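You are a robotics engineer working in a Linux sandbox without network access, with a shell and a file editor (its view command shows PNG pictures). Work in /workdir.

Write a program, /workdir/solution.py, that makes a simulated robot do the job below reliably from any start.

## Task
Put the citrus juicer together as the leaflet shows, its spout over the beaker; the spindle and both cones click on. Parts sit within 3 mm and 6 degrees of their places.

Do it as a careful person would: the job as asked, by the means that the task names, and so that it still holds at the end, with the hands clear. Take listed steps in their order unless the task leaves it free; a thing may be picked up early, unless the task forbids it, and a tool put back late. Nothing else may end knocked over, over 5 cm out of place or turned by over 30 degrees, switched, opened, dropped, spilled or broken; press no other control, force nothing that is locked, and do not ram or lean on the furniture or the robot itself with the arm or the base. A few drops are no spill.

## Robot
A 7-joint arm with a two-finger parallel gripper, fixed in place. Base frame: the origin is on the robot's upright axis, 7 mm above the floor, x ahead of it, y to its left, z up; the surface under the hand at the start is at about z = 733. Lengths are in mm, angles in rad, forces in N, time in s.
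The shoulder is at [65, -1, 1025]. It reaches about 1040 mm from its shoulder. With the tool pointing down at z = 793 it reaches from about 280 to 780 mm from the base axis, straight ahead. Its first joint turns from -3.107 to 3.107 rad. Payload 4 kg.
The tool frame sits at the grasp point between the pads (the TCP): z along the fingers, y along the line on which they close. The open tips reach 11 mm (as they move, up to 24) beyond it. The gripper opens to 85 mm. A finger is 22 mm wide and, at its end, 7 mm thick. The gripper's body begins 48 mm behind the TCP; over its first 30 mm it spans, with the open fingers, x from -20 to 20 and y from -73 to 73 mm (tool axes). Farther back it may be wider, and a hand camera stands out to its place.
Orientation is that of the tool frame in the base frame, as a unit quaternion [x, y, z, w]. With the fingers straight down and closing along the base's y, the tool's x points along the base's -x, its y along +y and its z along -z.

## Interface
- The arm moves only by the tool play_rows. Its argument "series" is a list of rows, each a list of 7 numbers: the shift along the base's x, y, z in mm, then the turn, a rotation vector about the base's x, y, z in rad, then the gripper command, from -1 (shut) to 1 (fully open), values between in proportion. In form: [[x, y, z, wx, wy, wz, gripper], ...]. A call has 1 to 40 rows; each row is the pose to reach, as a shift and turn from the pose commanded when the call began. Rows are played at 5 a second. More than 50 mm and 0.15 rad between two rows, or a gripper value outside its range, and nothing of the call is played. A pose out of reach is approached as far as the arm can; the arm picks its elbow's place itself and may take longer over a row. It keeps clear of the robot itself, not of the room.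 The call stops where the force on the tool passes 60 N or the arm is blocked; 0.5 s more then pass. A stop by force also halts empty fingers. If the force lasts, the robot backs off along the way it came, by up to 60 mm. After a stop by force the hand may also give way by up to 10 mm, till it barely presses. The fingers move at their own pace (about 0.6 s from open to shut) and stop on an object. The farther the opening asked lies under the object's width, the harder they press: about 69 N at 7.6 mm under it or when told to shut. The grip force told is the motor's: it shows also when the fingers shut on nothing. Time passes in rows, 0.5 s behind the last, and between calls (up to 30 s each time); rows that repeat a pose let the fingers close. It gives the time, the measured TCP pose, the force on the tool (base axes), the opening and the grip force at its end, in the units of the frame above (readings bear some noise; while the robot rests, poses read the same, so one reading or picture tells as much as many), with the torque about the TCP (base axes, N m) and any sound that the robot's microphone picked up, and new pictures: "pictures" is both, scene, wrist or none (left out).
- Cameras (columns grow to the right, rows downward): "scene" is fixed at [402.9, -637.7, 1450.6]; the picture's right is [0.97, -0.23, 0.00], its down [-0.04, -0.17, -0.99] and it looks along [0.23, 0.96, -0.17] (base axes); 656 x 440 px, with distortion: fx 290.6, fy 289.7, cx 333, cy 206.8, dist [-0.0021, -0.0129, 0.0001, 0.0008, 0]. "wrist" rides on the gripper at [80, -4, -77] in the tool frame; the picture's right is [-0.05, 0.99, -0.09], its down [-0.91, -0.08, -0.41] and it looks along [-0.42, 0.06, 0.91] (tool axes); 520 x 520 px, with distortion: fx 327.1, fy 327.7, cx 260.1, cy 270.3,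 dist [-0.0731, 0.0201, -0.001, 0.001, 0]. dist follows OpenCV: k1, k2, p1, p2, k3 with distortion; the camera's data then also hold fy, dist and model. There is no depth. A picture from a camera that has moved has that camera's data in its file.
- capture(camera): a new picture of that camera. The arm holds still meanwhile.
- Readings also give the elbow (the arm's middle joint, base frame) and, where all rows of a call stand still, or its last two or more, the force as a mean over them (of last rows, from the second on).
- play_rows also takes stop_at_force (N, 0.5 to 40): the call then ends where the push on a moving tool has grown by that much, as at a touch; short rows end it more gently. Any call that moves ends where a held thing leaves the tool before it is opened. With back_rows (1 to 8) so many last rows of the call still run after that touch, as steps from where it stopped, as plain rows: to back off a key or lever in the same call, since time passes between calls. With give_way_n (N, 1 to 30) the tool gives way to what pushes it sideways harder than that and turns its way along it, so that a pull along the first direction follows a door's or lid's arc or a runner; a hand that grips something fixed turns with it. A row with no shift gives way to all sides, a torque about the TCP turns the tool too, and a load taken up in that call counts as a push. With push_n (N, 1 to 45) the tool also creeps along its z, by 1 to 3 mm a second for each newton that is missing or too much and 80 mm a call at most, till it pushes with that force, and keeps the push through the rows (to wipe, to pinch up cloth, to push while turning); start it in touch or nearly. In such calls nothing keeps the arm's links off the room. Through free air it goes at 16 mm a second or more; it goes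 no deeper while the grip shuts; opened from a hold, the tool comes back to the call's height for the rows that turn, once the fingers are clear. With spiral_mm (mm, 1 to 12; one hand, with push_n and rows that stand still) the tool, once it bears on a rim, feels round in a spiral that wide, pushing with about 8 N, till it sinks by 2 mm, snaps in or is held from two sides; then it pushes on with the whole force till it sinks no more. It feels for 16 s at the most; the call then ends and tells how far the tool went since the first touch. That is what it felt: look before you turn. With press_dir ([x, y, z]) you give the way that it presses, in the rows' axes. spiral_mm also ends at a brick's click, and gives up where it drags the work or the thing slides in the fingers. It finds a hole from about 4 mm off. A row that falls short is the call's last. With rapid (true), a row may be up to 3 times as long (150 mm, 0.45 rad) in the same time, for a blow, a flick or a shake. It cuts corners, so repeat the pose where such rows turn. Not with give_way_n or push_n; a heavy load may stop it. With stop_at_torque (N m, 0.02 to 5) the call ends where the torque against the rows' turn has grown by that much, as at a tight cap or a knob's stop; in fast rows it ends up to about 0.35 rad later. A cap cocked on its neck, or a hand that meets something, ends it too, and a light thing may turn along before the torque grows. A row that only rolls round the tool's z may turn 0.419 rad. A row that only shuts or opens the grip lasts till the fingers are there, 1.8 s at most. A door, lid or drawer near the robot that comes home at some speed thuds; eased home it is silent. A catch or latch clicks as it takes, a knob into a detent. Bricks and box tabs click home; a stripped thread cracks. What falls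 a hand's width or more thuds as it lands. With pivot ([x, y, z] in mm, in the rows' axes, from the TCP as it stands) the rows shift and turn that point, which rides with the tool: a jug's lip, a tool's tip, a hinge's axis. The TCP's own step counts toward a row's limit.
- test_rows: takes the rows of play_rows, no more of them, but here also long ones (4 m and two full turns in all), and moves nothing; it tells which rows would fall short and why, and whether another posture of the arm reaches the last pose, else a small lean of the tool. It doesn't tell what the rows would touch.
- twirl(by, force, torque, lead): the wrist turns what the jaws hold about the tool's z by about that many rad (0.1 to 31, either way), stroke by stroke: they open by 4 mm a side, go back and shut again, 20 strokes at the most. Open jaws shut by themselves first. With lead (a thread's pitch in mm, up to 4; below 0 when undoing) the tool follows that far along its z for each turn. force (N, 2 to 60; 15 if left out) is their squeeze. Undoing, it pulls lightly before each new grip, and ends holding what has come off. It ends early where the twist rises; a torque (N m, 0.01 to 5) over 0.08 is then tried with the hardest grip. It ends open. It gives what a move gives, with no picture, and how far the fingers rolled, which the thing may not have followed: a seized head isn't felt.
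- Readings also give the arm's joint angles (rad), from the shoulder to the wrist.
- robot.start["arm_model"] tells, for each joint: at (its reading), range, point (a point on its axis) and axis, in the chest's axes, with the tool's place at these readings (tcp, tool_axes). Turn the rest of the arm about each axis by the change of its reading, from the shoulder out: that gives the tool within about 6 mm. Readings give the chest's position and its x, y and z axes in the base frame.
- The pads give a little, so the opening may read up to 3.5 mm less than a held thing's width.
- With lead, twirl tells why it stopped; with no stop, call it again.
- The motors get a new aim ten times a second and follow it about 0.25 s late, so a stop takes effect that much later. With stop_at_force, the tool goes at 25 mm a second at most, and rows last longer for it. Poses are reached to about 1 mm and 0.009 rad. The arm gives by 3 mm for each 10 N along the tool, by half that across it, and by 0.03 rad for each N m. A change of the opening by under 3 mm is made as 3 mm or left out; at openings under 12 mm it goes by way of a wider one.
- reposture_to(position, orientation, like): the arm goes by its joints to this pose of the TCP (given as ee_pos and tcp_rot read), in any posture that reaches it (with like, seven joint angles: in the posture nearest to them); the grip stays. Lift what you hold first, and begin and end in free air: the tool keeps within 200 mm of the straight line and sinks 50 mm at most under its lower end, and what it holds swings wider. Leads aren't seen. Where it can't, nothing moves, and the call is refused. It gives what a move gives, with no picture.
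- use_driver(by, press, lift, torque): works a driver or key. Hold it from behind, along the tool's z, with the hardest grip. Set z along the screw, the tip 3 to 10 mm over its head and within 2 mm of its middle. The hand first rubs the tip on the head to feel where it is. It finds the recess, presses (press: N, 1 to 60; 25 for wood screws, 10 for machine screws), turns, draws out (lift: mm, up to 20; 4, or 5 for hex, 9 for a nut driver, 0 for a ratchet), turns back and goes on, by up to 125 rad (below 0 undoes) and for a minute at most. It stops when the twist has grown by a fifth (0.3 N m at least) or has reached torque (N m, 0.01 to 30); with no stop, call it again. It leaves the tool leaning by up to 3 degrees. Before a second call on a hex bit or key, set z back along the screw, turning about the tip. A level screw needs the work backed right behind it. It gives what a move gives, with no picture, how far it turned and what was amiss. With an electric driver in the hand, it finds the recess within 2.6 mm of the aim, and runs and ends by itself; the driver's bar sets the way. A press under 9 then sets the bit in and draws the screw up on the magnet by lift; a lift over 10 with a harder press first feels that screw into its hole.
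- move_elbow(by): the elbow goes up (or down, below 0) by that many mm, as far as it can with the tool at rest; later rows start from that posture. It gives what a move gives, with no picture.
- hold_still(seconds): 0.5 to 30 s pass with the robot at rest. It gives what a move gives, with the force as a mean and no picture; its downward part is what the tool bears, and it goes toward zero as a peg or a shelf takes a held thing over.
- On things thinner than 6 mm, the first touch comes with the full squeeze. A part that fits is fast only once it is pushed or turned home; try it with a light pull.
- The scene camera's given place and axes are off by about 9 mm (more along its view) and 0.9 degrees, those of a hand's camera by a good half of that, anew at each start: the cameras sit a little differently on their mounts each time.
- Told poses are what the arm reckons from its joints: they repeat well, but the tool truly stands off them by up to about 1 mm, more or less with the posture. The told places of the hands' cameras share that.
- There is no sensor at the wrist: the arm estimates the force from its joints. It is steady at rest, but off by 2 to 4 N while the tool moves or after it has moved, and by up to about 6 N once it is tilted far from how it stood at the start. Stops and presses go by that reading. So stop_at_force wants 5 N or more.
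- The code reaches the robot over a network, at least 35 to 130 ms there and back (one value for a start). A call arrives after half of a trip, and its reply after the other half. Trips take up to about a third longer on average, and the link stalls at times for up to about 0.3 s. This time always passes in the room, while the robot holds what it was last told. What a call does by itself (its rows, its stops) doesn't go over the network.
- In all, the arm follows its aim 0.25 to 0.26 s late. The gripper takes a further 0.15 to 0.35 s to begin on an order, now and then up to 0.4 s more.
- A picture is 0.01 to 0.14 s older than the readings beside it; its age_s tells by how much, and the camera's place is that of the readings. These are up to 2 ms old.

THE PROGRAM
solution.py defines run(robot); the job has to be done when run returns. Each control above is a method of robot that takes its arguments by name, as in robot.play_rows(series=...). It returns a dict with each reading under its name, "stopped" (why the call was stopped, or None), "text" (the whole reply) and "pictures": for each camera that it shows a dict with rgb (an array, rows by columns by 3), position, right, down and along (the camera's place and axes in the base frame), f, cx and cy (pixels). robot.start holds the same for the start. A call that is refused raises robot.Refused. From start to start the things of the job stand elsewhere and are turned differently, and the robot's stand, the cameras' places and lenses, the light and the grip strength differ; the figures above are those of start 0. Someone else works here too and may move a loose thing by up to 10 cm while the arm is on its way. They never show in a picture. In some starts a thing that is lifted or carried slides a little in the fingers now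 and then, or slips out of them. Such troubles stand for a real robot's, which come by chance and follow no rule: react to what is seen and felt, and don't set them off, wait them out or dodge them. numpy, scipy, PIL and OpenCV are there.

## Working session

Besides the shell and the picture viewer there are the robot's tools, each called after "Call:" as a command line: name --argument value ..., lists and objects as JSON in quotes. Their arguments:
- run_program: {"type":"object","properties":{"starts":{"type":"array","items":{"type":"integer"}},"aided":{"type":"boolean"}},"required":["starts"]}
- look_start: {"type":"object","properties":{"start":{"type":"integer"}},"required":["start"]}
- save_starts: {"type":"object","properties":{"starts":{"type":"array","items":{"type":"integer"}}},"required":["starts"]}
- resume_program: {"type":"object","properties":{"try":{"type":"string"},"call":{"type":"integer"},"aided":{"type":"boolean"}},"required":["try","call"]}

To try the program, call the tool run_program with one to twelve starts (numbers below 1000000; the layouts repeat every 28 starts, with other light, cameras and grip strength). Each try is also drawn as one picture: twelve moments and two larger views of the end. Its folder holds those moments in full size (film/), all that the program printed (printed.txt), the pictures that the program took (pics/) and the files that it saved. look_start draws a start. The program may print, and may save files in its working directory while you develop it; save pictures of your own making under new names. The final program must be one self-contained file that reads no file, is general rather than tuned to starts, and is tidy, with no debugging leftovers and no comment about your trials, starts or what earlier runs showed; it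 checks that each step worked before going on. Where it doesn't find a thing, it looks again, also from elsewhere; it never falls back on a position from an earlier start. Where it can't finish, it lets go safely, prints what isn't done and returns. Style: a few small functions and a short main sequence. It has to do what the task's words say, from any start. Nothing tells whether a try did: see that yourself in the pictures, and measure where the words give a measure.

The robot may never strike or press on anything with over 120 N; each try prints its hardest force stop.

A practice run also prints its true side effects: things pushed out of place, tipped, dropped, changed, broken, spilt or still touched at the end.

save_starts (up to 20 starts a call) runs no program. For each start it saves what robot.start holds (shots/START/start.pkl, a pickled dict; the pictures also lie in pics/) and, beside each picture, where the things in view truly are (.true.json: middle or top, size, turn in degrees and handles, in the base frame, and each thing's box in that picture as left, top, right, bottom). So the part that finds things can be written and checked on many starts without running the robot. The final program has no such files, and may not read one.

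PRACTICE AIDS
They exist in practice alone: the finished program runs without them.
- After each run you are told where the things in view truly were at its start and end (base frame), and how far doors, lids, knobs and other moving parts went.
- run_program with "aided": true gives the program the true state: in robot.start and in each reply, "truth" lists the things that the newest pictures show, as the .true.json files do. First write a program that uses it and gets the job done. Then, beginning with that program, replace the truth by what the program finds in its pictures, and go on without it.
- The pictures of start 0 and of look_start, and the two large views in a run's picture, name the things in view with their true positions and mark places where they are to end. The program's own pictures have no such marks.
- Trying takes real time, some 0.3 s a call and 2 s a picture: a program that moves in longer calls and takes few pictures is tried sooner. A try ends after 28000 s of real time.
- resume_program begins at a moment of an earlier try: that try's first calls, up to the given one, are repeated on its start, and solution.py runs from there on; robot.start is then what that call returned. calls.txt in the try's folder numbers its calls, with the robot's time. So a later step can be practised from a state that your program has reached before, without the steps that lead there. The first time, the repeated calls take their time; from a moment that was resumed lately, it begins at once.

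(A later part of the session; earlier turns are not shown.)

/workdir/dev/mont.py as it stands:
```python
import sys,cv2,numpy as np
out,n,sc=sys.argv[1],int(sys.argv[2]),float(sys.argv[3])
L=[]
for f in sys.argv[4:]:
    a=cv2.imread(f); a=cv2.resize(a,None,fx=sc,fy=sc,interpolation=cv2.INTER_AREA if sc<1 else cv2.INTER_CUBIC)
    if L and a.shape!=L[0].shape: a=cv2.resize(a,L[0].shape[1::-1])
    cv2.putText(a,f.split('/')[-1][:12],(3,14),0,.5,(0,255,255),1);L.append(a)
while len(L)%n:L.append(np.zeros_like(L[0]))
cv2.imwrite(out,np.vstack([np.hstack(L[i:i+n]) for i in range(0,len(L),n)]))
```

View /workdir/dev/m.png

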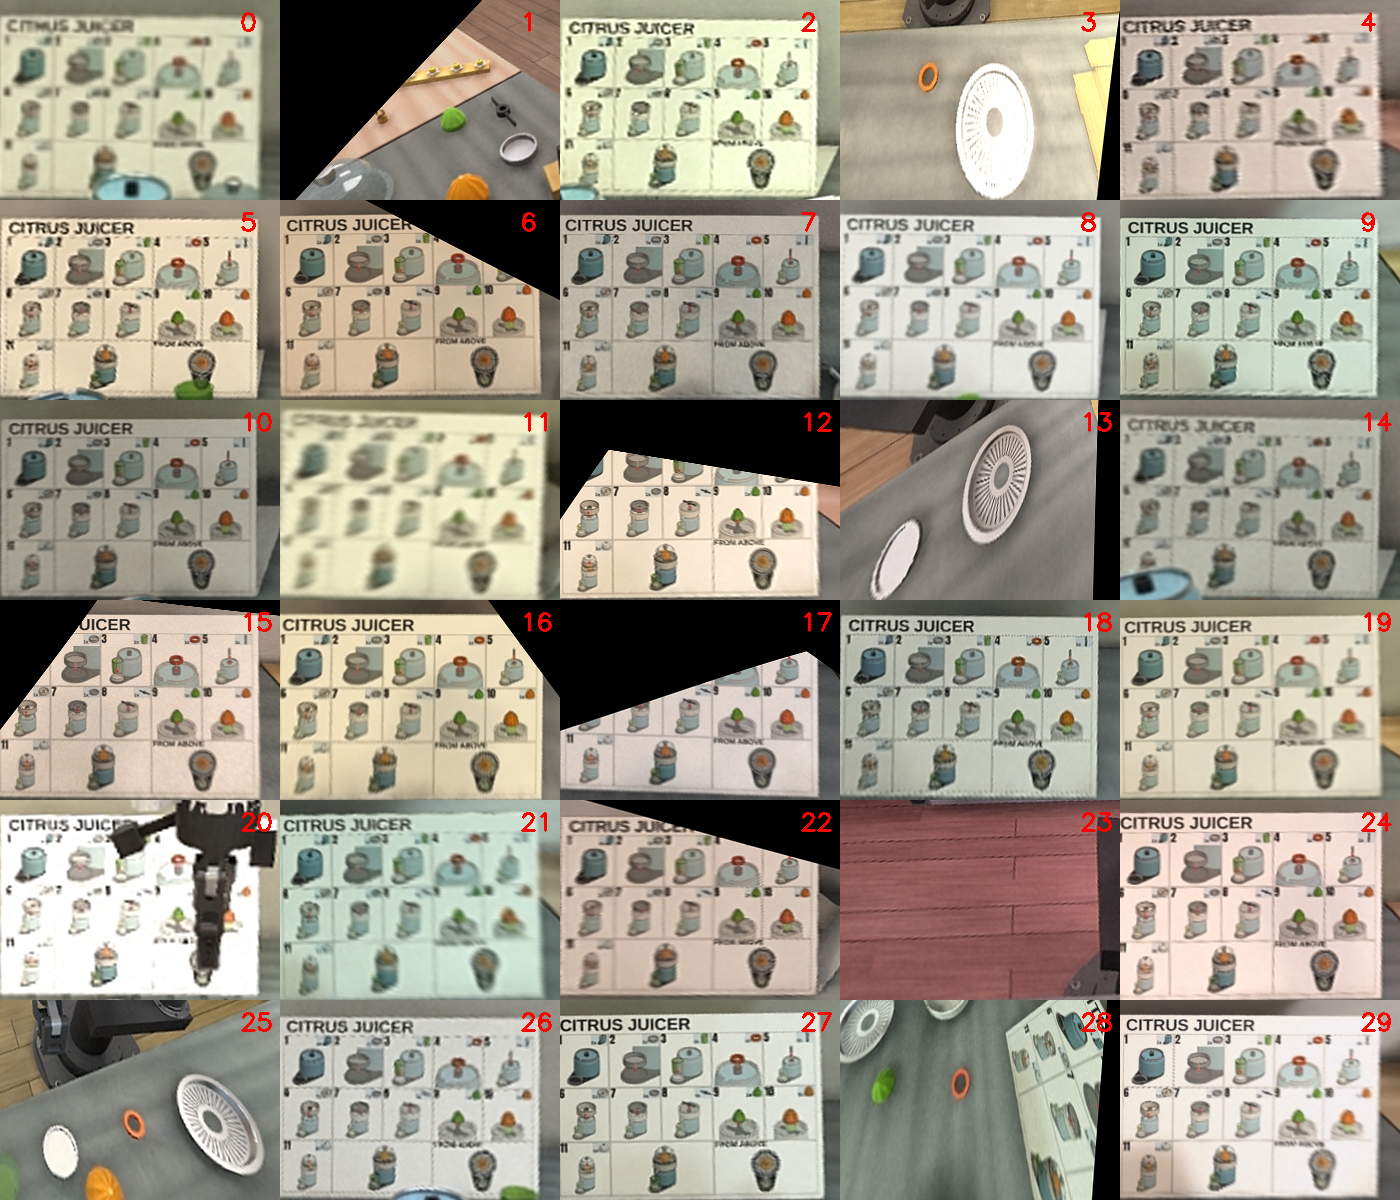

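```bash
cd /workdir && cat > dev/lib0.py <<'E'
import numpy as np, cv2, pickle
from scipy.spatial.transform import Rotation as Rot
AX=np.array([60.,0.])
def wrap(a): return (a+np.pi)%(2*np.pi)-np.pi
def azim(p): return np.arctan2(p[1]-AX[1],p[0]-AX[0])
def toolR(psi,lean=(0,0)):
    # lean: horizontal vector, direction in which fingers point, length=angle
    return Rot.from_rotvec([lean[1],-lean[0],0]).as_matrix()@Rot.from_euler('z',psi).as_matrix()@np.diag([1.,-1,-1])
def u(a): return np.array([np.cos(a),np.sin(a)])
class Arm:
    def __init__(s, robot):
        s.r=robot; s.last=robot.start
        s.p=np.array(robot.start['ee_pos'],float); s.R=Rot.from_quat(robot.start['tcp_rot']).as_matrix(); s.g=1.0
        w=robot.start['pictures']['wrist']
        s.cp=s.R.T@(w['position']-s.p); s.cR=s.R.T@np.array([w['right'],w['down'],w['along']]).T
        s.log=[]
    def state(s):
        z=s.R[:,2]; a=np.arccos(min(1,-z[2])); lean=z[:2]/max(np.hypot(*z[:2]),1e-9)*a
        x=Rot.from_rotvec([lean[1],-lean[0],0]).inv().apply(s.R[:,0]); psi=np.arctan2(x[1],x[0])
        q7=s.last['joint angles'][6]; rel=q7+wrap(psi-azim(s.p)-q7)
        return np.array([np.hypot(*(s.p[:2]-AX)),azim(s.p),s.p[2],rel,*lean])
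    def play(s,poses,**kw):
        rows=[[float(v) for v in (*(p-s.p),*Rot.from_matrix(R@s.R.T).as_rotvec(),s.g)] for p,R in poses]
        s.last=s.r.play_rows(series=rows,**kw)
        s.p,s.R=poses[-1]
        e=np.array(s.last['ee_pos'])-s.p
        if s.last['stopped'] or np.linalg.norm(e)>5:
            print('STOP',e.round(1),s.last['text'][:700])
            s.p=np.array(s.last['ee_pos'],float); s.R=Rot.from_quat(s.last['tcp_rot']).as_matrix()
        if s.last['pictures']: s.log.append(s.last)
        return s.last
    def go(s,p,psi,lean=(0,0),**kw):
        a=s.state(); p=np.array(p,float)
        b=np.array([np.hypot(*(p[:2]-AX)),azim(p),p[2],wrap(psi-azim(p)),*lean]); d=b-a
        n=int(np.ceil(max(1,np.linalg.norm([d[0],d[1]*max(a[0],b[0]),d[2]])/45,np.linalg.norm([d[1]+d[3],d[4],d[5]])/.13)))
        P=[(np.array([*(AX+v[0]*u(v[1])),v[2]]),toolR(v[1]+v[3],v[4:])) for v in np.linspace(a,b,n+1)[1:]]
        while len(P)>40: s.play(P[:40]); P=P[40:]
        return s.play(P,**kw)
def truth(robot): return {t['name']:t for t in robot.start['truth']}
E
cat dev/lib0.py > solution.py; cat >> solution.py <<'E'
def run(robot):
    a=Arm(robot); T=truth(robot)
    B=np.array(T['juicer base']['centre'])
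    for n in ['juicer base','drip dish','pulp strainer','spouted juice bowl','small lime cone','seal ring','large orange cone','dust cover','juice beaker','pulp paddle','drive spindle']:
        t=T[n]; c=np.array(t['centre'][:2]); top=t['foot_top_z'][1]
        f=azim(c)
        if n=='juicer base': c=c+37.5*u(np.radians(t['yaw']+90))
        psi=f+(2.6 if np.hypot(*c)>650 else 1.6 if n in('pulp strainer','drip dish') else -1.6)
        a.go([*a.p[:2],960],a.state()[1]+a.state()[3],a.state()[4:])
        a.go([*c,960],psi)
        r=a.go([*c,top+22],psi,pictures='wrist')
        print(n,np.round(r['ee_pos']-a.p,1),r['joint angles'])
        a.go([*c,max(top+90,880)],psi)
        a.go([*(c-40*u(psi)),max(top+45,840)],psi,.35*u(psi),pictures='wrist')
    pickle.dump(a.log,open('log.pkl','wb'))
E
```

```text
(no output)
```

Call:
run_program --starts '[4]' --aided true

```text
start 4: the program ran to its end; ended at 94 s after 55 calls; force stops 0; side effects: none; picture: runs/005_start4/film.png
truly, at the start (base frame, mm): juicer base middle [468.0, -236.0, 804.0], turned 44.0 degrees; drip dish middle [293.0, -226.0, 753.0], turned 18.0 degrees; juice beaker middle [444.0, -633.0, 778.0], turned 24.0 degrees; seal ring middle [641.0, -426.0, 750.0], turned 127.0 degrees; spouted juice bowl middle [631.0, -25.0, 774.0], turned 67.0 degrees; pulp strainer middle [369.0, 24.0, 758.0], turned -134.0 degrees; pulp paddle middle [454.0, -501.0, 752.0], turned 9.0 degrees; dust cover middle [591.0, -614.0, 788.0], turned -18.0 degrees; drive spindle middle [404.0, -430.0, 790.0], turned 9.0 degrees; small lime cone middle [662.0, -237.0, 766.0], turned -19.0 degrees; large orange cone middle [548.0, -470.0, 773.0], turned 36.0 degrees; spindle block middle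 [404.0, -430.0, 759.0], turned -118.0 degrees; juicer leaflet middle [806.0, -350.0, 878.0], turned -90.0 degrees
truly, at the end (base frame, mm): juicer base middle [468.0, -236.0, 804.0], turned 44.0 degrees; drip dish middle [293.0, -226.0, 753.0], turned 18.0 degrees; juice beaker middle [444.0, -633.0, 778.0], turned 24.0 degrees; seal ring middle [641.0, -426.0, 750.0], turned 127.0 degrees; spouted juice bowl middle [631.0, -25.0, 774.0], turned 67.0 degrees; pulp strainer middle [369.0, 24.0, 758.0], turned -134.0 degrees; pulp paddle middle [454.0, -501.0, 752.0], turned 9.0 degrees; dust cover middle [591.0, -614.0, 788.0], turned -18.0 degrees; drive spindle middle [404.0, -430.0, 790.0], turned 9.0 degrees; small lime cone middle [662.0, -237.0, 766.0], turned -19.0 degrees; large orange cone middle [548.0, -470.0, 773.0], turned 36.0 degrees; spindle block middle [404.0, -430.0, 759.0], turned -118.0 degrees; juicer leaflet middle [806.0, -350.0, 878.0], turned -90.0 degrees
truly, parts that move: pizza box inner wall turns from 90 (shut) to 0 (open) degrees: 0 at the start, 0 to 0 on the way, 0 at the end; pizza box wall top turns from 90 (shut) to 0 (open) degrees: -0 at the start, -0 to -0 on the way, -0 at the end; pizza box right front ear turns from 90 (shut) to 0 (open) degrees: -0 at the start, -0 to -0 on the way, -0 at the end; pizza box front wall turns from 90 (shut) to 0 (open) degrees: -0 at the start, -0 to -0 on the way, -0 at the end; pizza box left front ear turns from 90 (shut) to 0 (open) degrees: -0 at the start, -0 to -0 on the way, -0 at the end
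: [499.0, -557.0, 882.5]
tcp_rot: [0.659, 0.752, 0.015, -0.009]
ft_force: [0.9, 0.2, 0.2]
ft_torque: [0.0, 0.14, -0.03]
gripper_width: 85.3
gripper_force: 0.1
joint angles: [-0.918, 1.337, -0.19, 0.021, 0.162, 1.808, 2.611]
elbow: [304.1, -328.0, 1124.0]
out of reach, approached as far as the arm can: row 1 (row 1: joint 4 at its end (1 is at the shoulder); short by 31.0 mm and 0.087 rad)
joints allow a turn about the tool's z of: [5.585, -0.349]
chest position: [-0.1, -0.1, 1025.0]
chest axes: [[1.0, 0.0, 0.0], [0.0, 1.0, 0.0], [0.0, 0.0, 1.0]]
STOP [ -1.2   1.3 -66.1] time_s: 76.1
ee_pos: [497.8, -555.7, 893.9]
tcp_rot: [0.659, 0.752, 0.018, -0.005]
ft_force: [0.7, 0.2, -0.1]
ft_torque: [-0.1, 0.21, -0.1]
gripper_width: 85.3
gripper_force: 0.0
joint angles: [-0.923, 1.309, -0.176, 0.045, 0.141, 1.805, 2.609]
elbow: [301.2, -326.9, 1135.0]
out of reach, approached as far as the arm can: row 1 (row 1: joint 4 at its end (1 is at the shoulder); short by 27.0 mm and 0.0 rad)
joints allow a turn about the tool's z of: [5.585, -0.349]
chest position: [-0.1, -0.1, 1025.0]
chest axes: [[1.0, 0.0, 0.0], [0.0, 1.0, 0.0], [0.0, 0.0, 1.0]]
pulp paddle [ 0.3 -0.6  0.7] [-0.984, 1.044, -0.183, 1.028, 0.18, 1.082, 2.501]
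STOP [-1.2 13.2 14.6] time_s: 82.4
ee_pos: [457.8, -527.5, 854.6]
tcp_rot: [0.658, 0.744, 0.078, -0.087]
ft_force: [0.7, -0.7, 2.4]
ft_torque: [-0.01, 0.03, -0.05]
gripper_width: 85.3
gripper_force: 0.0
joint angles: [-0.981, 1.379, -0.218, 0.04, 0.101, 1.929, 2.635]
elbow: [285.1, -346.2, 1106.2]
out of reach, approached as far as the arm can: row 3 (row 3: joint 4 at its end (1 is at the shoulder); short by 19.0 mm and 0.122 rad)
joints allow a turn about the tool's z of: [5.585, -0.349]
chest position: [-0.1, -0.1, 1025.0]
chest axes: [[1.0, 0.0, 0.0], [0.0, 1.0, 0.0], [0.0, 0.0, 1.0]]
STOP [ -0.5   1.6 -95.4] time_s: 83.3
ee_pos: [457.3, -525.9, 864.6]
tcp_rot: [0.658, 0.744, 0.077, -0.086]
ft_force: [1.4, -1.3, 3.8]
ft_torque: [0.13, 0.12, 0.06]
gripper_width: 85.3
gripper_force: 0.1
joint angles: [-0.977, 1.374, -0.218, 0.021, 0.101, 1.953, 2.635]
elbow: [285.8, -344.9, 1108.9]
out of reach, approached as far as the arm can: row 1 (row 1: joint 4 at its end (1 is at the shoulder); short by 24.0 mm and 0.0 rad)
joints allow a turn about the tool's z of: [5.585, -0.349]
chest position: [-0.1, -0.1, 1025.0]
chest axes: [[1.0, 0.0, 0.0], [0.0, 1.0, 0.0], [0.0, 0.0, 1.0]]
drive spindle [-0.2 -0.7  0.2] [-0.531, 0.82, 0.686, 1.415, -0.555, 1.1, -1.18]
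```

```bash
cd /workdir && grep -E "^(juic|drip|pulp|spout|small|seal|large|dust|drive)" runs/005_start4/printed.txt; ls runs/005_start4; F=($(ls runs/005_start4/pics/*_wrist.png)); python3 dev/mont.py dev/m.png 4 .9 ${F[@]:1:12}; python3 dev/mont.py dev/m2.png 4 .9 ${F[@]:13:12}
```

```text
juicer base [ 0.4 -0.1  0.1] [-0.288, 0.492, 0.307, 1.798, -0.188, 0.881, -1.44]
drip dish [-0.1 -0.3 -0.4] [-0.794, 0.538, -0.024, 2.244, 0.033, 0.365, 1.574]
pulp strainer [-0.5  0.4 -0.1] [-0.29, 0.552, -0.483, 2.271, 0.597, 0.447, 0.995]
spouted juice bowl [0.6 0.2 0.5] [-0.014, 0.827, 0.058, 1.328, -0.051, 0.988, -1.56]
small lime cone [ 0.4 -0.5 -0.2] [-0.616, 1.115, -0.66, 0.939, 0.616, 1.251, 2.295]
seal ring [-0.2  0.8 -1.1] [-0.702, 1.367, -0.494, 0.342, 0.485, 1.478, 2.51]
large orange cone [-0.5  0.7 -0.7] [-0.901, 1.134, -0.436, 0.735, 0.401, 1.332, 2.438]
dust cover [0. 0. 0.] [-0.808, 1.33, -0.358, 0.024, 0.298, 1.868, 2.615]
juice beaker [0. 0. 0.] [-0.892, 1.333, -0.194, 0.037, 0.162, 1.806, 2.609]
pulp paddle [ 0.3 -0.6  0.7] [-0.984, 1.044, -0.183, 1.028, 0.18, 1.082, 2.501]
drive spindle [-0.2 -0.7  0.2] [-0.531, 0.82, 0.686, 1.415, -0.555, 1.1, -1.18]
calls.txt
film
film.png
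log.pkl
pics
printed.txt
solution.py
```

View /workdir/dev/m.png

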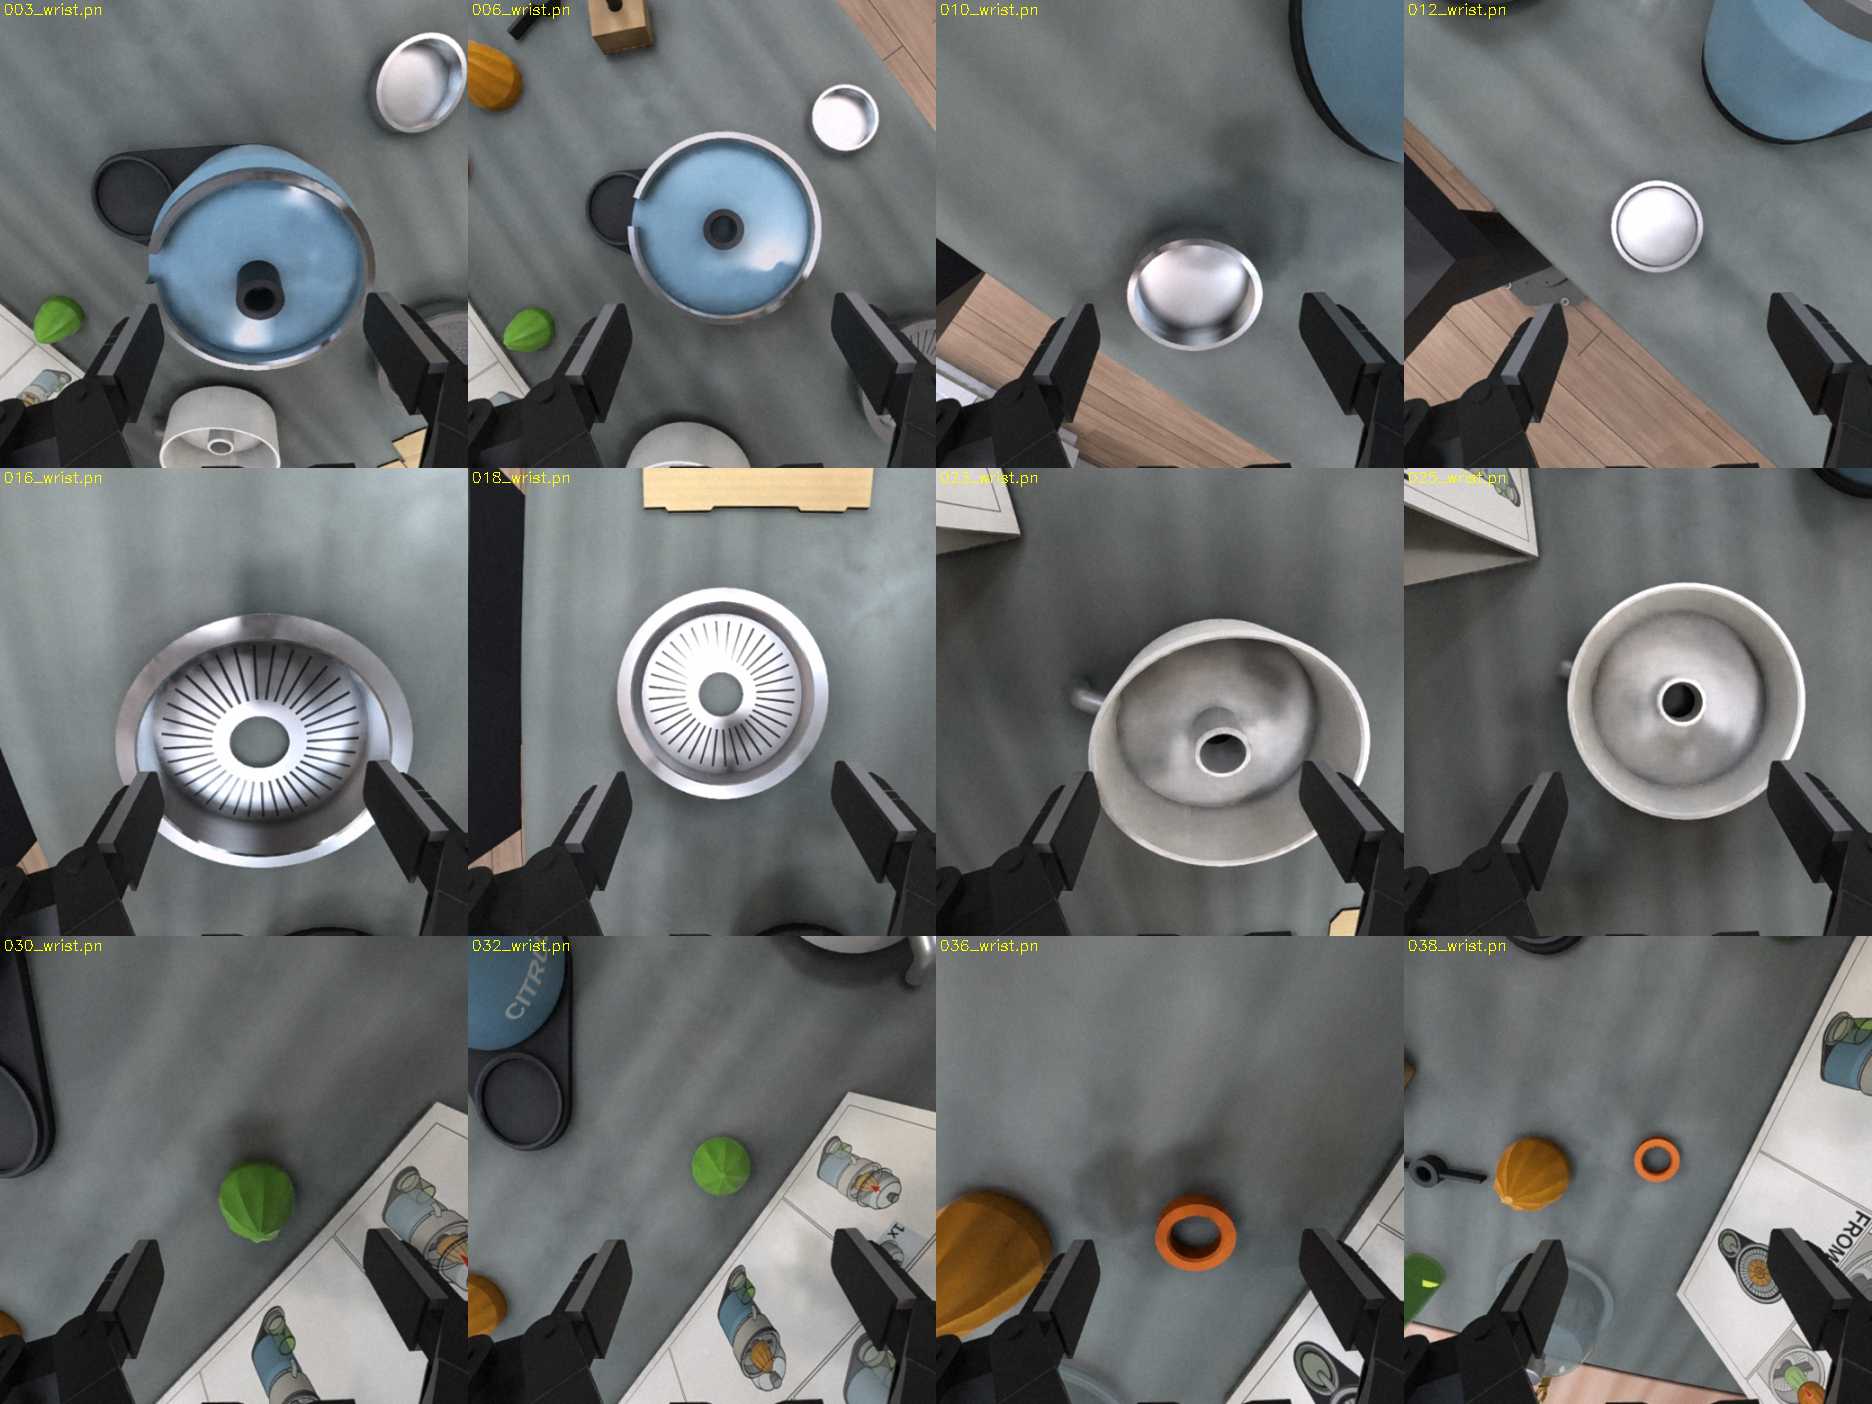

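View /workdir/dev/m2.png

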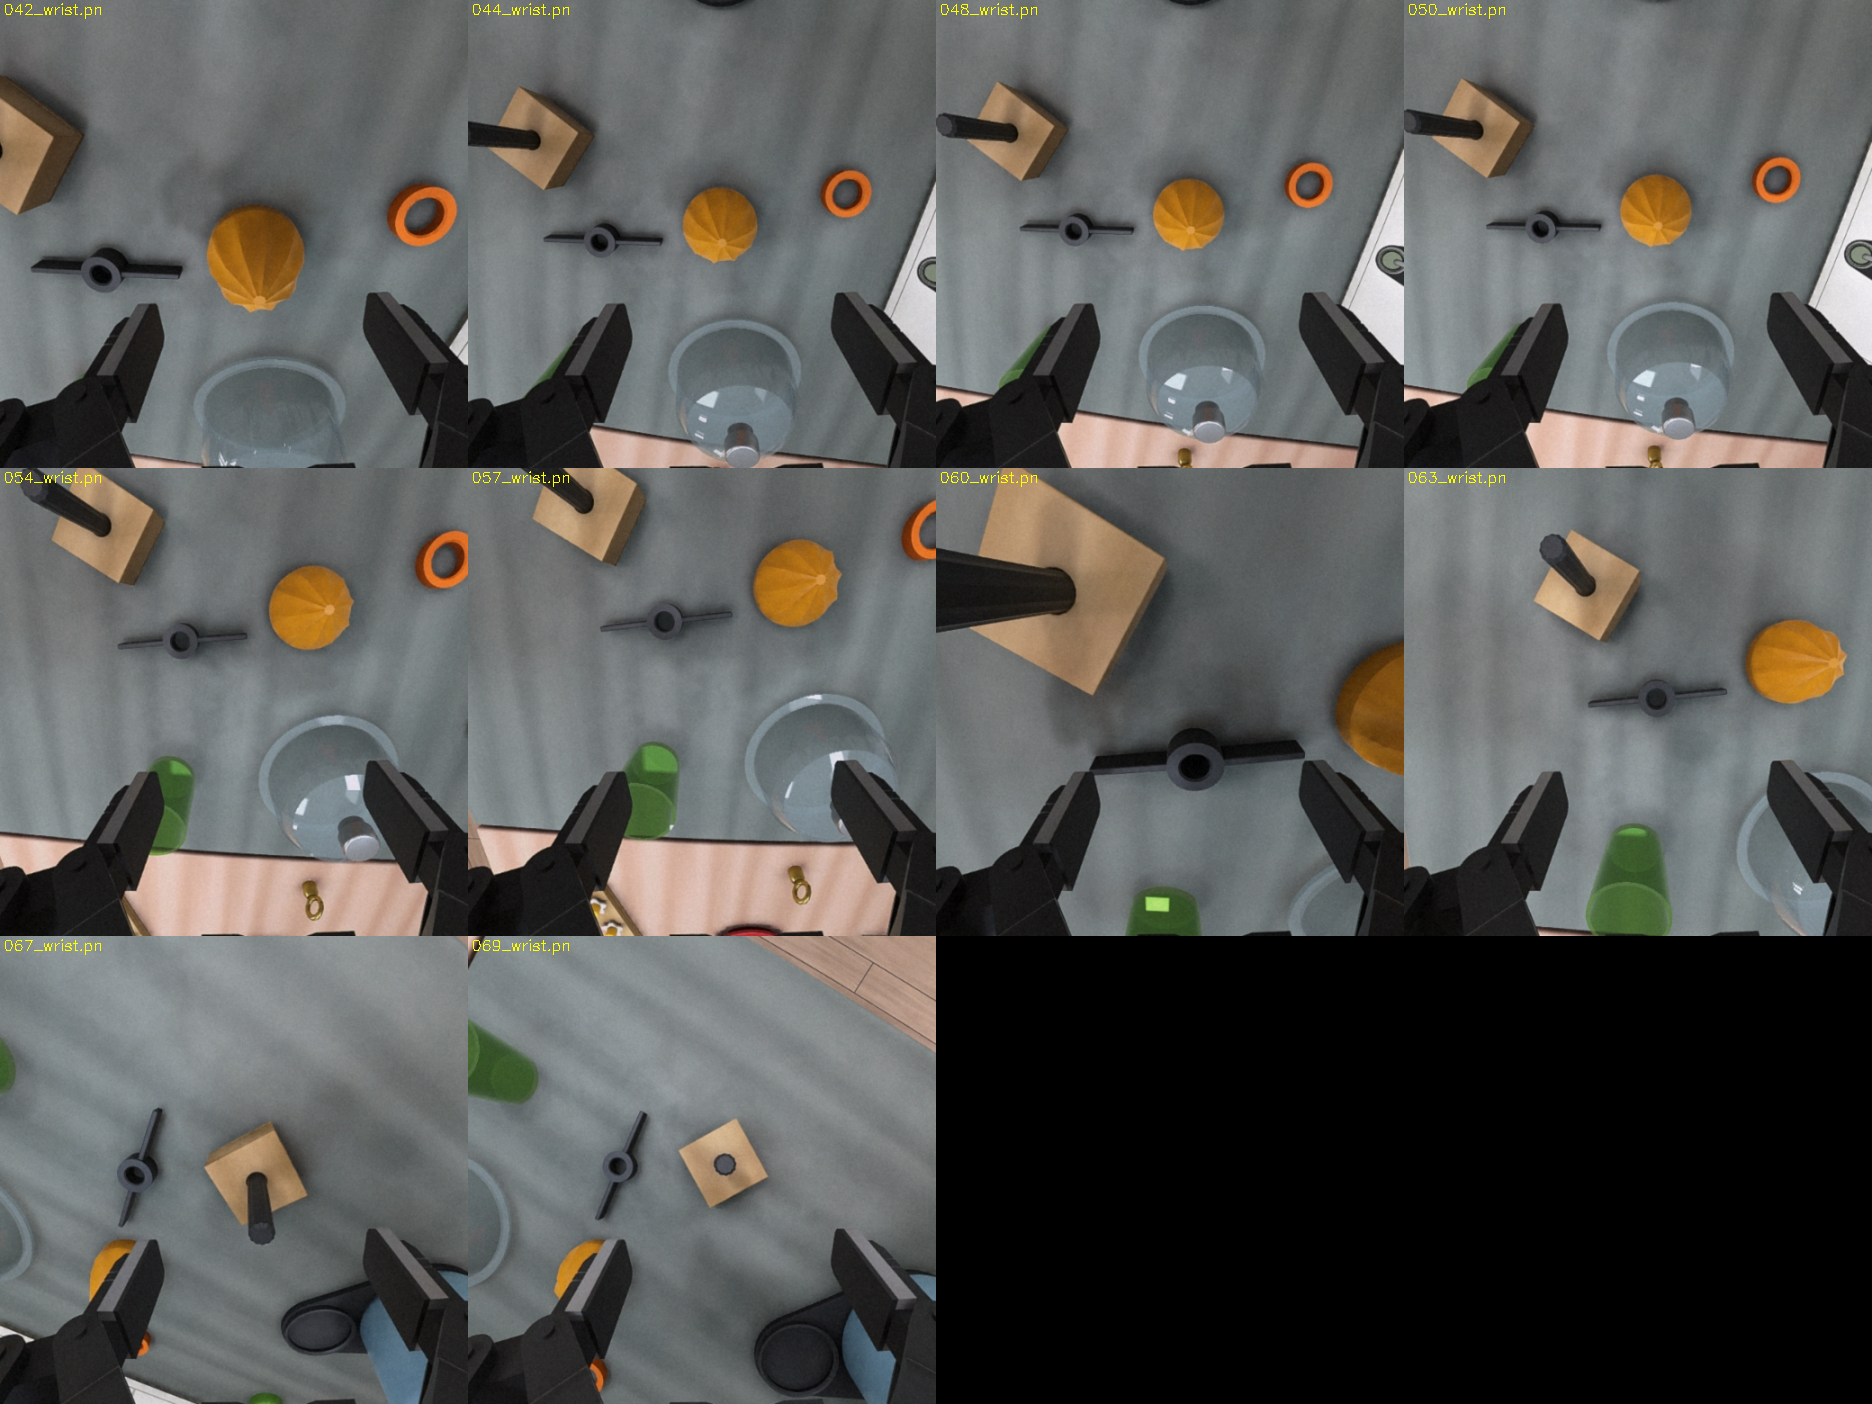

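```bash
cd /workdir && cat > dev/geo.py <<'E'
import numpy as np,cv2,pickle,json,glob
from scipy.spatial.transform import Rotation as Rot
from scipy.optimize import least_squares
def load(path):
    c=json.load(open(path[:-4]+'.json'));c['rgb']=cv2.imread(path)[:,:,::-1].copy();return c
def campose(c,cal):
    R=np.array([c['right'],c['down'],c['along']]).T
    return np.array(c['position'])+R@cal[:3],R@Rot.from_rotvec(np.array(cal[3:])/300).as_matrix()
def proj(c,P,cal=np.zeros(6)):
    p,R=campose(c,cal);q=(P-p)@R
    x=q[...,0]/q[...,2];y=q[...,1]/q[...,2];r=x*x+y*y;k=c['dist'];d=1+k[0]*r+k[1]*r*r
    return np.stack([c['f']*(x*d+2*k[2]*x*y+k[3]*(r+2*x*x))+c['cx'],c['fy']*(y*d+k[2]*(r+2*y*y)+2*k[3]*x*y)+c['cy']],-1)
def ray(c,uv,cal):
    p,R=campose(c,cal);K=np.array([[c['f'],0,c['cx']],[0,c['fy'],c['cy']],[0,0,1]])
    n=cv2.undistortPoints(np.array(uv,float).reshape(-1,1,2),K,np.array(c['dist'],float))[:,0]
    return p,np.c_[n,np.ones(len(n))]@R.T
A=np.linspace(0,2*np.pi,72,endpoint=False)
def circ(x,y,z,r,a=A): return np.c_[x+r*np.cos(a),y+r*np.sin(a),z+0*a]
def ortho(c,cal,x,y,z,half,res):
    g=np.arange(-half,half+1e-6,res);X,Y=np.meshgrid(g,-g)
    return cv2.remap(c['rgb'],proj(c,np.stack([X+x,Y+y,z+0*X],-1),cal).astype(np.float32),None,cv2.INTER_CUBIC)
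def edges(c,uv,n,w):
    if 'sm' not in c: c['sm']=cv2.GaussianBlur(np.sqrt(c['rgb'].astype(np.float32))*16,(0,0),.7)
    t=np.arange(-w-1,w+1.01,.5);P=(uv[:,None]+t[None,:,None]*n[:,None]).astype(np.float32)
    v=cv2.remap(c['sm'],P,None,cv2.INTER_CUBIC,borderMode=cv2.BORDER_REPLICATE)
    g=np.linalg.norm(v[:,2:]-v[:,:-2],axis=2);t=t[1:-1]
    pk=(g[:,1:-1]>=g[:,2:])&(g[:,1:-1]>=g[:,:-2]);i=(g[:,1:-1]*pk).argmax(1)+1;k=np.arange(len(i))
    a,b,d=g[k,i-1],g[k,i],g[k,i+1];o=t[i]+.25*(a-d)/np.minimum(a-2*b+d,-1e-6)
    ok=pk.any(1)&(b>5)&(uv>3).all(1)&(uv<516).all(1)
    return uv+np.where(ok,o,0)[:,None]*n,ok
E
cat > dev/cal4.py <<'E'
from geo import *
V=[load(f) for f in sorted(glob.glob('../runs/005_start4/pics/*_wrist.png'))[1:]]+[load(f) for f in sorted(glob.glob('../runs/004_start4/pics/*_wrist.png'))[1:]]
sift=cv2.SIFT_create(contrastThreshold=.02)
m=np.full((520,520),255,np.uint8);m[320:,:190]=0;m[320:,395:]=0
K=[sift.detectAndCompute(cv2.cvtColor(v['rgb'],cv2.COLOR_RGB2GRAY),m) for v in V]
M=[]
def err(i,j,a,b,cal):
    p,d=ray(V[i],a,cal);q,e=ray(V[j],b,cal);n=np.cross(d,e);n2=(n*n).sum(1)
    s=(np.cross(q-p,e)*n).sum(1)/n2;t=(np.cross(q-p,d)*n).sum(1)/n2
    return (n@(q-p))/np.sqrt(n2)/np.hypot(s,t)*300,np.minimum(s,t)
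for i in range(len(V)):
    for j in range(i):
        if np.linalg.norm(np.array(V[i]['position'])-V[j]['position'])<25: continue
        mm=[x for x,y in cv2.BFMatcher().knnMatch(K[i][1],K[j][1],k=2) if x.distance<.65*y.distance and K[i][0][x.queryIdx].size<8]
        if len(mm)<3: continue
        a=np.array([K[i][0][x.queryIdx].pt for x in mm])-.25;b=np.array([K[j][0][x.trainIdx].pt for x in mm])-.25
        e,s=err(i,j,a,b,np.zeros(6));ok=(abs(e)<12)&(s>60)
        if ok.sum()>2:M.append((i,j,a[ok][:40],b[ok][:40]))
f=lambda c:np.concatenate([err(*m,c)[0] for m in M])
r=least_squares(f,np.zeros(6),loss='cauchy',f_scale=.5);print(len(r.fun),r.x.round(2),np.median(abs(r.fun)),np.median(abs(f(np.zeros(6)))),np.sqrt(np.diag(np.linalg.inv(r.jac.T@r.jac))).round(2)*.3)
np.save('cal4.npy',r.x)
E
cd dev && python3 cal4.py
```

```text
844 [-0.22  2.76 -2.85 -3.1   2.1  -0.79] 0.34867321097970816 0.820374121699533 [0.144 0.114 0.174 0.102 0.132 0.057]
```

```bash
cd /workdir && cat > dev/meas.py <<'E'
from geo import *
cal=np.load('cal4.npy')
def V(n): return load(f'../runs/005_start4/pics/{n:03d}_wrist.png')
z0=745.4;S=1.008
P={'base':((468+37.5*np.cos(np.radians(134)),-236+37.5*np.sin(np.radians(134))),[3,6],[(60,104),(55,104),(10.5,116),(7,116),(10.5,98)]),
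'foot':((468-63*np.cos(np.radians(134)),-236-63*np.sin(np.radians(134))),[3,32,67,69],[(34,9),(31,9)]),
'dish':((293,-226),[3,6,10,12],[(30,16),(27,16)]),
'strainer':((369,24),[16,18],[(66,26),(57,26),(15,2)]),
'bowl':((631+15*np.cos(np.radians(157)),-25+15*np.sin(np.radians(157))),[23,25],[(64,58),(61.5,58),(14,38),(11.5,38)]),
'ring':((641,-426),[36,38,42,54],[(17.5,10),(11.5,10)]),
'paddle':((454,-501),[42,54,60,63],[(13,14),(7,14)]),
'spindle':((404,-430),[63,67,69],[(6,86)]),
'cover':((591,-614),[44,48,50,54],[(64,2),(56,2),(10,86)])}
out=[]
for n,(c,vs,cs) in P.items():
    vs=[V(i) for i in vs];x=np.r_[c,np.ravel(cs)]
    for w in(4,3,2,2,1.5):
        O=[]
        for v in vs:
            for k in range(len(cs)):
                uv=proj(v,circ(x[0],x[1],z0+S*x[3+2*k],S*x[2+2*k]),cal);t=np.roll(uv,-1,0)-np.roll(uv,1,0);nn=t[:,::-1]*[1,-1];nn/=np.linalg.norm(nn,axis=1)[:,None]
                e,ok=edges(v,uv,nn,w);O.append((v,k,e,nn,ok))
        f=lambda x:np.concatenate([((proj(v,circ(x[0],x[1],z0+S*x[3+2*k],S*x[2+2*k]),cal)-e)*nn).sum(1)[ok] for v,k,e,nn,ok in O])
        r=least_squares(f,x,loss='cauchy',f_scale=.4);x=r.x
    print(n,np.round(c,1),x[:2].round(1),x[2:].reshape(-1,2).round(1).tolist(),np.median(abs(r.fun)).round(2))
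    for v in vs[-2:]:
        U=[proj(v,circ(x[0],x[1],z0+S*x[3+2*k],S*x[2+2*k]),cal) for k in range(len(cs))];a=np.vstack(U);m=(a.min(0)+a.max(0))/2;h=np.ptp(a,axis=0).max()/2+12;k=150/h
        im=cv2.warpAffine(v['rgb'],np.array([[k,0,150-k*m[0]],[0,k,150-k*m[1]]]),(300,300),flags=cv2.INTER_CUBIC);im=(np.sqrt(im/255)*255).astype(np.uint8)
        for p in (a[::2]-m)*k+150: cv2.circle(im,tuple(np.round(p).astype(int)),1,(255,0,0),-1)
        out.append(im)
cv2.imwrite('m.png',np.vstack([np.hstack(out[i:i+6]) for i in range(0,18,6)])[:,:,::-1])
E
cd dev && python3 meas.py
```

```text
base [ 442. -209.] [ 442.5 -209.3] [[59.0, 102.9], [55.4, 106.2], [10.9, 115.8], [7.2, 116.0], [11.9, 100.2]] 0.24
foot [ 511.8 -281.3] [ 511.  -279.2] [[32.1, 8.3], [32.1, 8.3]] 0.55
dish [ 293 -226] [ 292.2 -225.4] [[30.4, 14.7], [27.2, 14.6]] 0.36
strainer [369  24] [368.9  24.3] [[65.9, 26.2], [57.3, 26.1], [15.5, 3.1]] 0.17
bowl [617.2 -19.1] [617.6 -19.2] [[64.2, 57.7], [60.9, 60.1], [12.4, 35.4], [11.8, 41.6]] 0.26
ring [ 641 -426] [ 640.  -425.9] [[18.0, 10.3], [11.6, 9.1]] 0.19
paddle [ 454 -501] [ 453.7 -501.1] [[13.0, 14.0], [7.0, 13.0]] 0.48
spindle [ 404 -430] [ 403.7 -430.1] [[6.0, 84.6]] 0.44
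cover [ 591 -614] [ 590.7 -615.3] [[63.4, 7.3], [58.0, -2.8], [12.0, 84.5]] 0.37
```

View /workdir/dev/m.png

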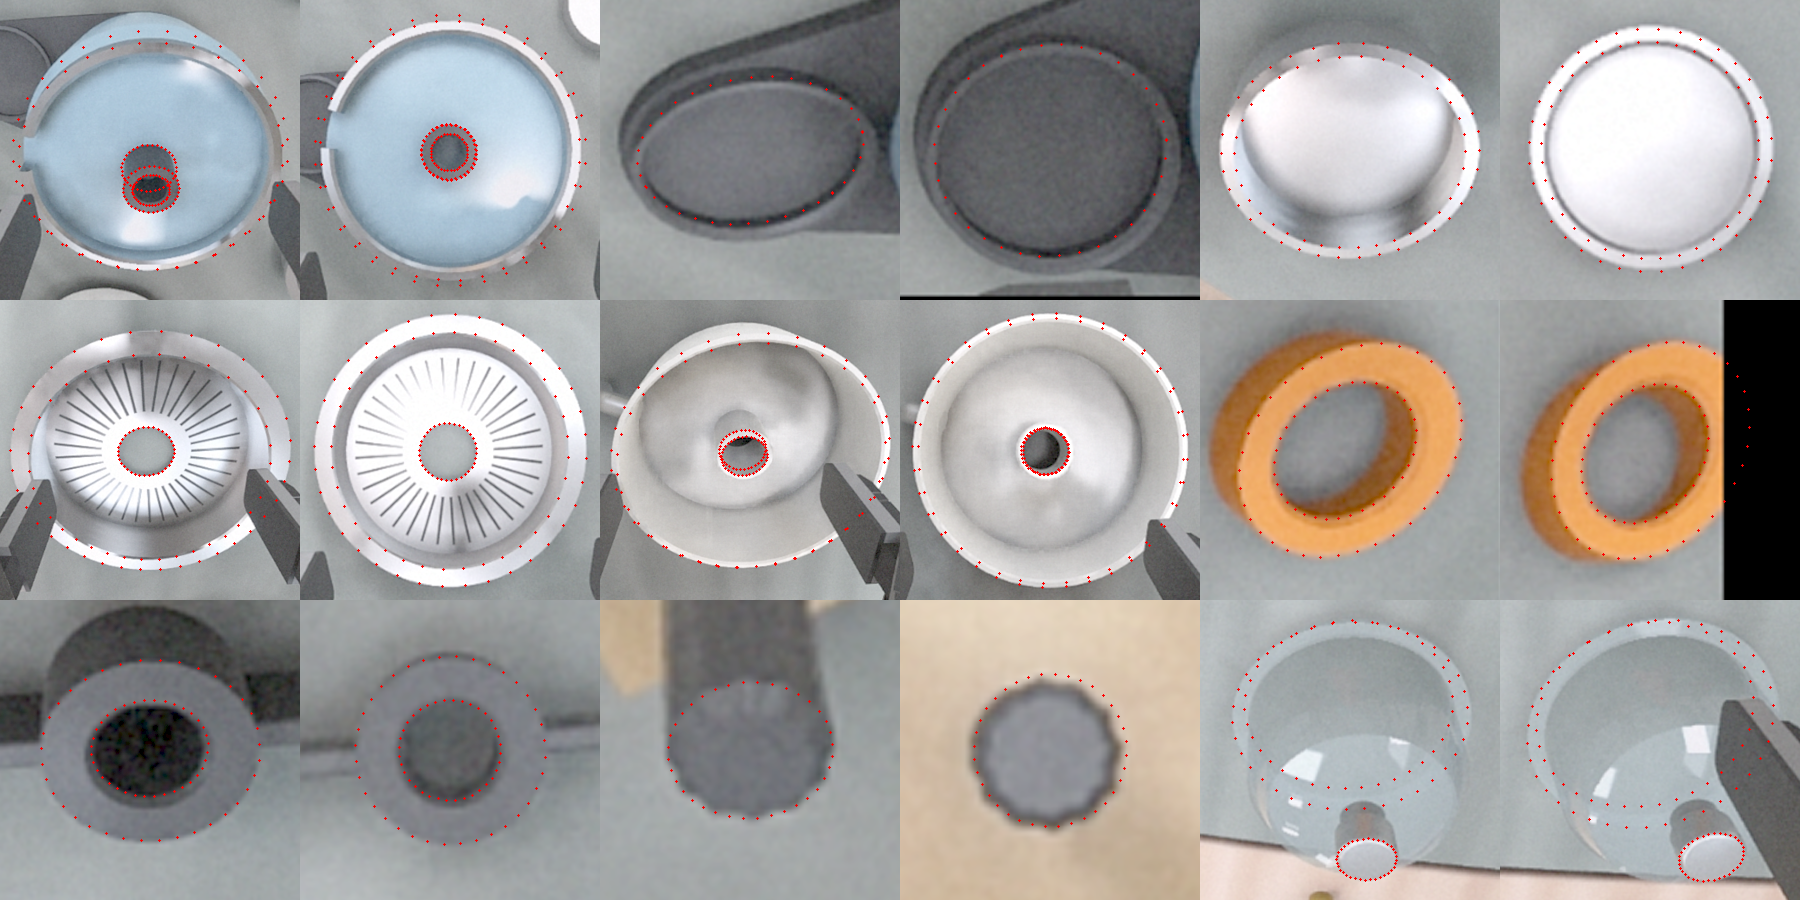

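```bash
cd /workdir && python3 - <<'E'
import pickle,numpy as np
T=pickle.load(open('dev/T.pkl','rb'))
for s in (2,5,14):
    print(s,[(n.split()[-2][:2]+n.split()[-1],t['centre'][:2],round(np.hypot(t['centre'][0]-60,t['centre'][1]))) for n,t in T[s].items() if 'size' in t])
E
cat dev/lib0.py > solution.py; cat >> solution.py <<'E'
def tip(w): return np.sqrt(57**2-(w/2-5)**2)-32.5
def show(a,c,dist,off,under=True):
    al=np.array(c['along']); P=np.array(c['position'])+al*dist; f=azim(P)
    h=np.arctan2(al[1],al[0])-np.pi/2
    lean=1.5*u(h); z=toolR(h,lean)[:,2]
    a.go(P-z*off,h,lean,pictures='both')
    if under:
        lean=1.5*u(h-1.1); z=toolR(h,lean)[:,2]
        a.go(P-z*(off+10),h-1.1,lean,pictures='scene')
    else: a.go(P-z*off,h+1.57,lean,pictures='scene')
def run(robot):
    a=Arm(robot); T=truth(robot); cam=robot.start['pictures']['scene']; S=T['juicer base']['size'][1]/195; z0=T['juicer base']['foot_top_z'][0]
    show(a,cam,330,-80,False); a.g=-.6; show(a,cam,330,-80,False)
    for n,w,zt in [('spouted juice bowl',27,24),('large orange cone',58,3),('small lime cone',42,3),('dust cover',24,72)]:
        t=T[n]; c=np.array(t['centre'][:2])
        if 'bowl' in n: c=c+15*S*u(np.radians(t['yaw']+90))
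        f=azim(c); r=np.hypot(*(c-AX)); L=np.arcsin(max(0,(r-680)/309)); lean=L*u(f)
        z=toolR(f,lean)[:,2]; p=np.array([*c,z0+zt*S+11*np.sin(L)+5*np.cos(L)])-z*(tip(w*S)-5)
        a.g=min(1,(w*S+20)/42.5-1); up=np.array([0,0,170])
        a.go(p+up,f,lean); a.go(p,f,lean); a.g=-1; r=a.play([(a.p,a.R)],pictures='wrist'); print(n,L,r['gripper_width'],r['gripper_force'],r['ft_force'])
        r=a.go(p+up,f,lean);print(r['gripper_width'],r['ft_force']); show(a,cam,230 if w<30 else 140,15)
        a.go(p+up,f,lean); a.go(p+[0,0,1],f,lean); a.g=min(1,(w*S+20)/42.5-1); a.play([(a.p,a.R)]); a.go(p+up,f,lean)
    pickle.dump(a.log,open('log.pkl','wb'))
E
```

```text
2 [('jubase', [399.0, 398.0], 523), ('drdish', [487.0, 100.0], 439), ('jubeaker', [613.0, 119.0], 566), ('sering', [544.0, 439.0], 653), ('jubowl', [715.0, 231.0], 695), ('pustrainer', [162.0, 394.0], 407), ('pupaddle', [537.0, 56.0], 480), ('ducover', [264.0, 553.0], 589), ('drspindle', [565.0, 294.0], 584), ('licone', [304.0, 222.0], 330), ('orcone', [443.0, 240.0], 452), ('spblock', [565.0, 294.0], 584), ('juleaflet', [648.0, 589.0], 832)]
5 [('jubase', [515.0, 370.0], 586), ('drdish', [417.0, 246.0], 434), ('jubeaker', [692.0, 383.0], 739), ('sering', [320.0, 288.0], 388), ('jubowl', [310.0, 530.0], 586), ('pustrainer', [192.0, 390.0], 412), ('pupaddle', [691.0, 109.0], 640), ('ducover', [889.0, 288.0], 878), ('drspindle', [643.0, 282.0], 648), ('licone', [569.0, 114.0], 522), ('orcone', [543.0, 191.0], 519)]
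14 [('jubase', [629.0, 182.0], 597), ('drdish', [406.0, 123.0], 367), ('jubeaker', [539.0, -91.0], 488), ('sering', [807.0, 201.0], 774), ('jubowl', [600.0, 403.0], 674), ('pustrainer', [394.0, 271.0], 430), ('pupaddle', [710.0, 73.0], 654), ('ducover', [814.0, -131.0], 765), ('drspindle', [606.0, -184.0], 576), ('licone', [757.0, 137.0], 710), ('orcone', [662.0, 37.0], 603), ('spblock', [606.0, -184.0], 576)]
```

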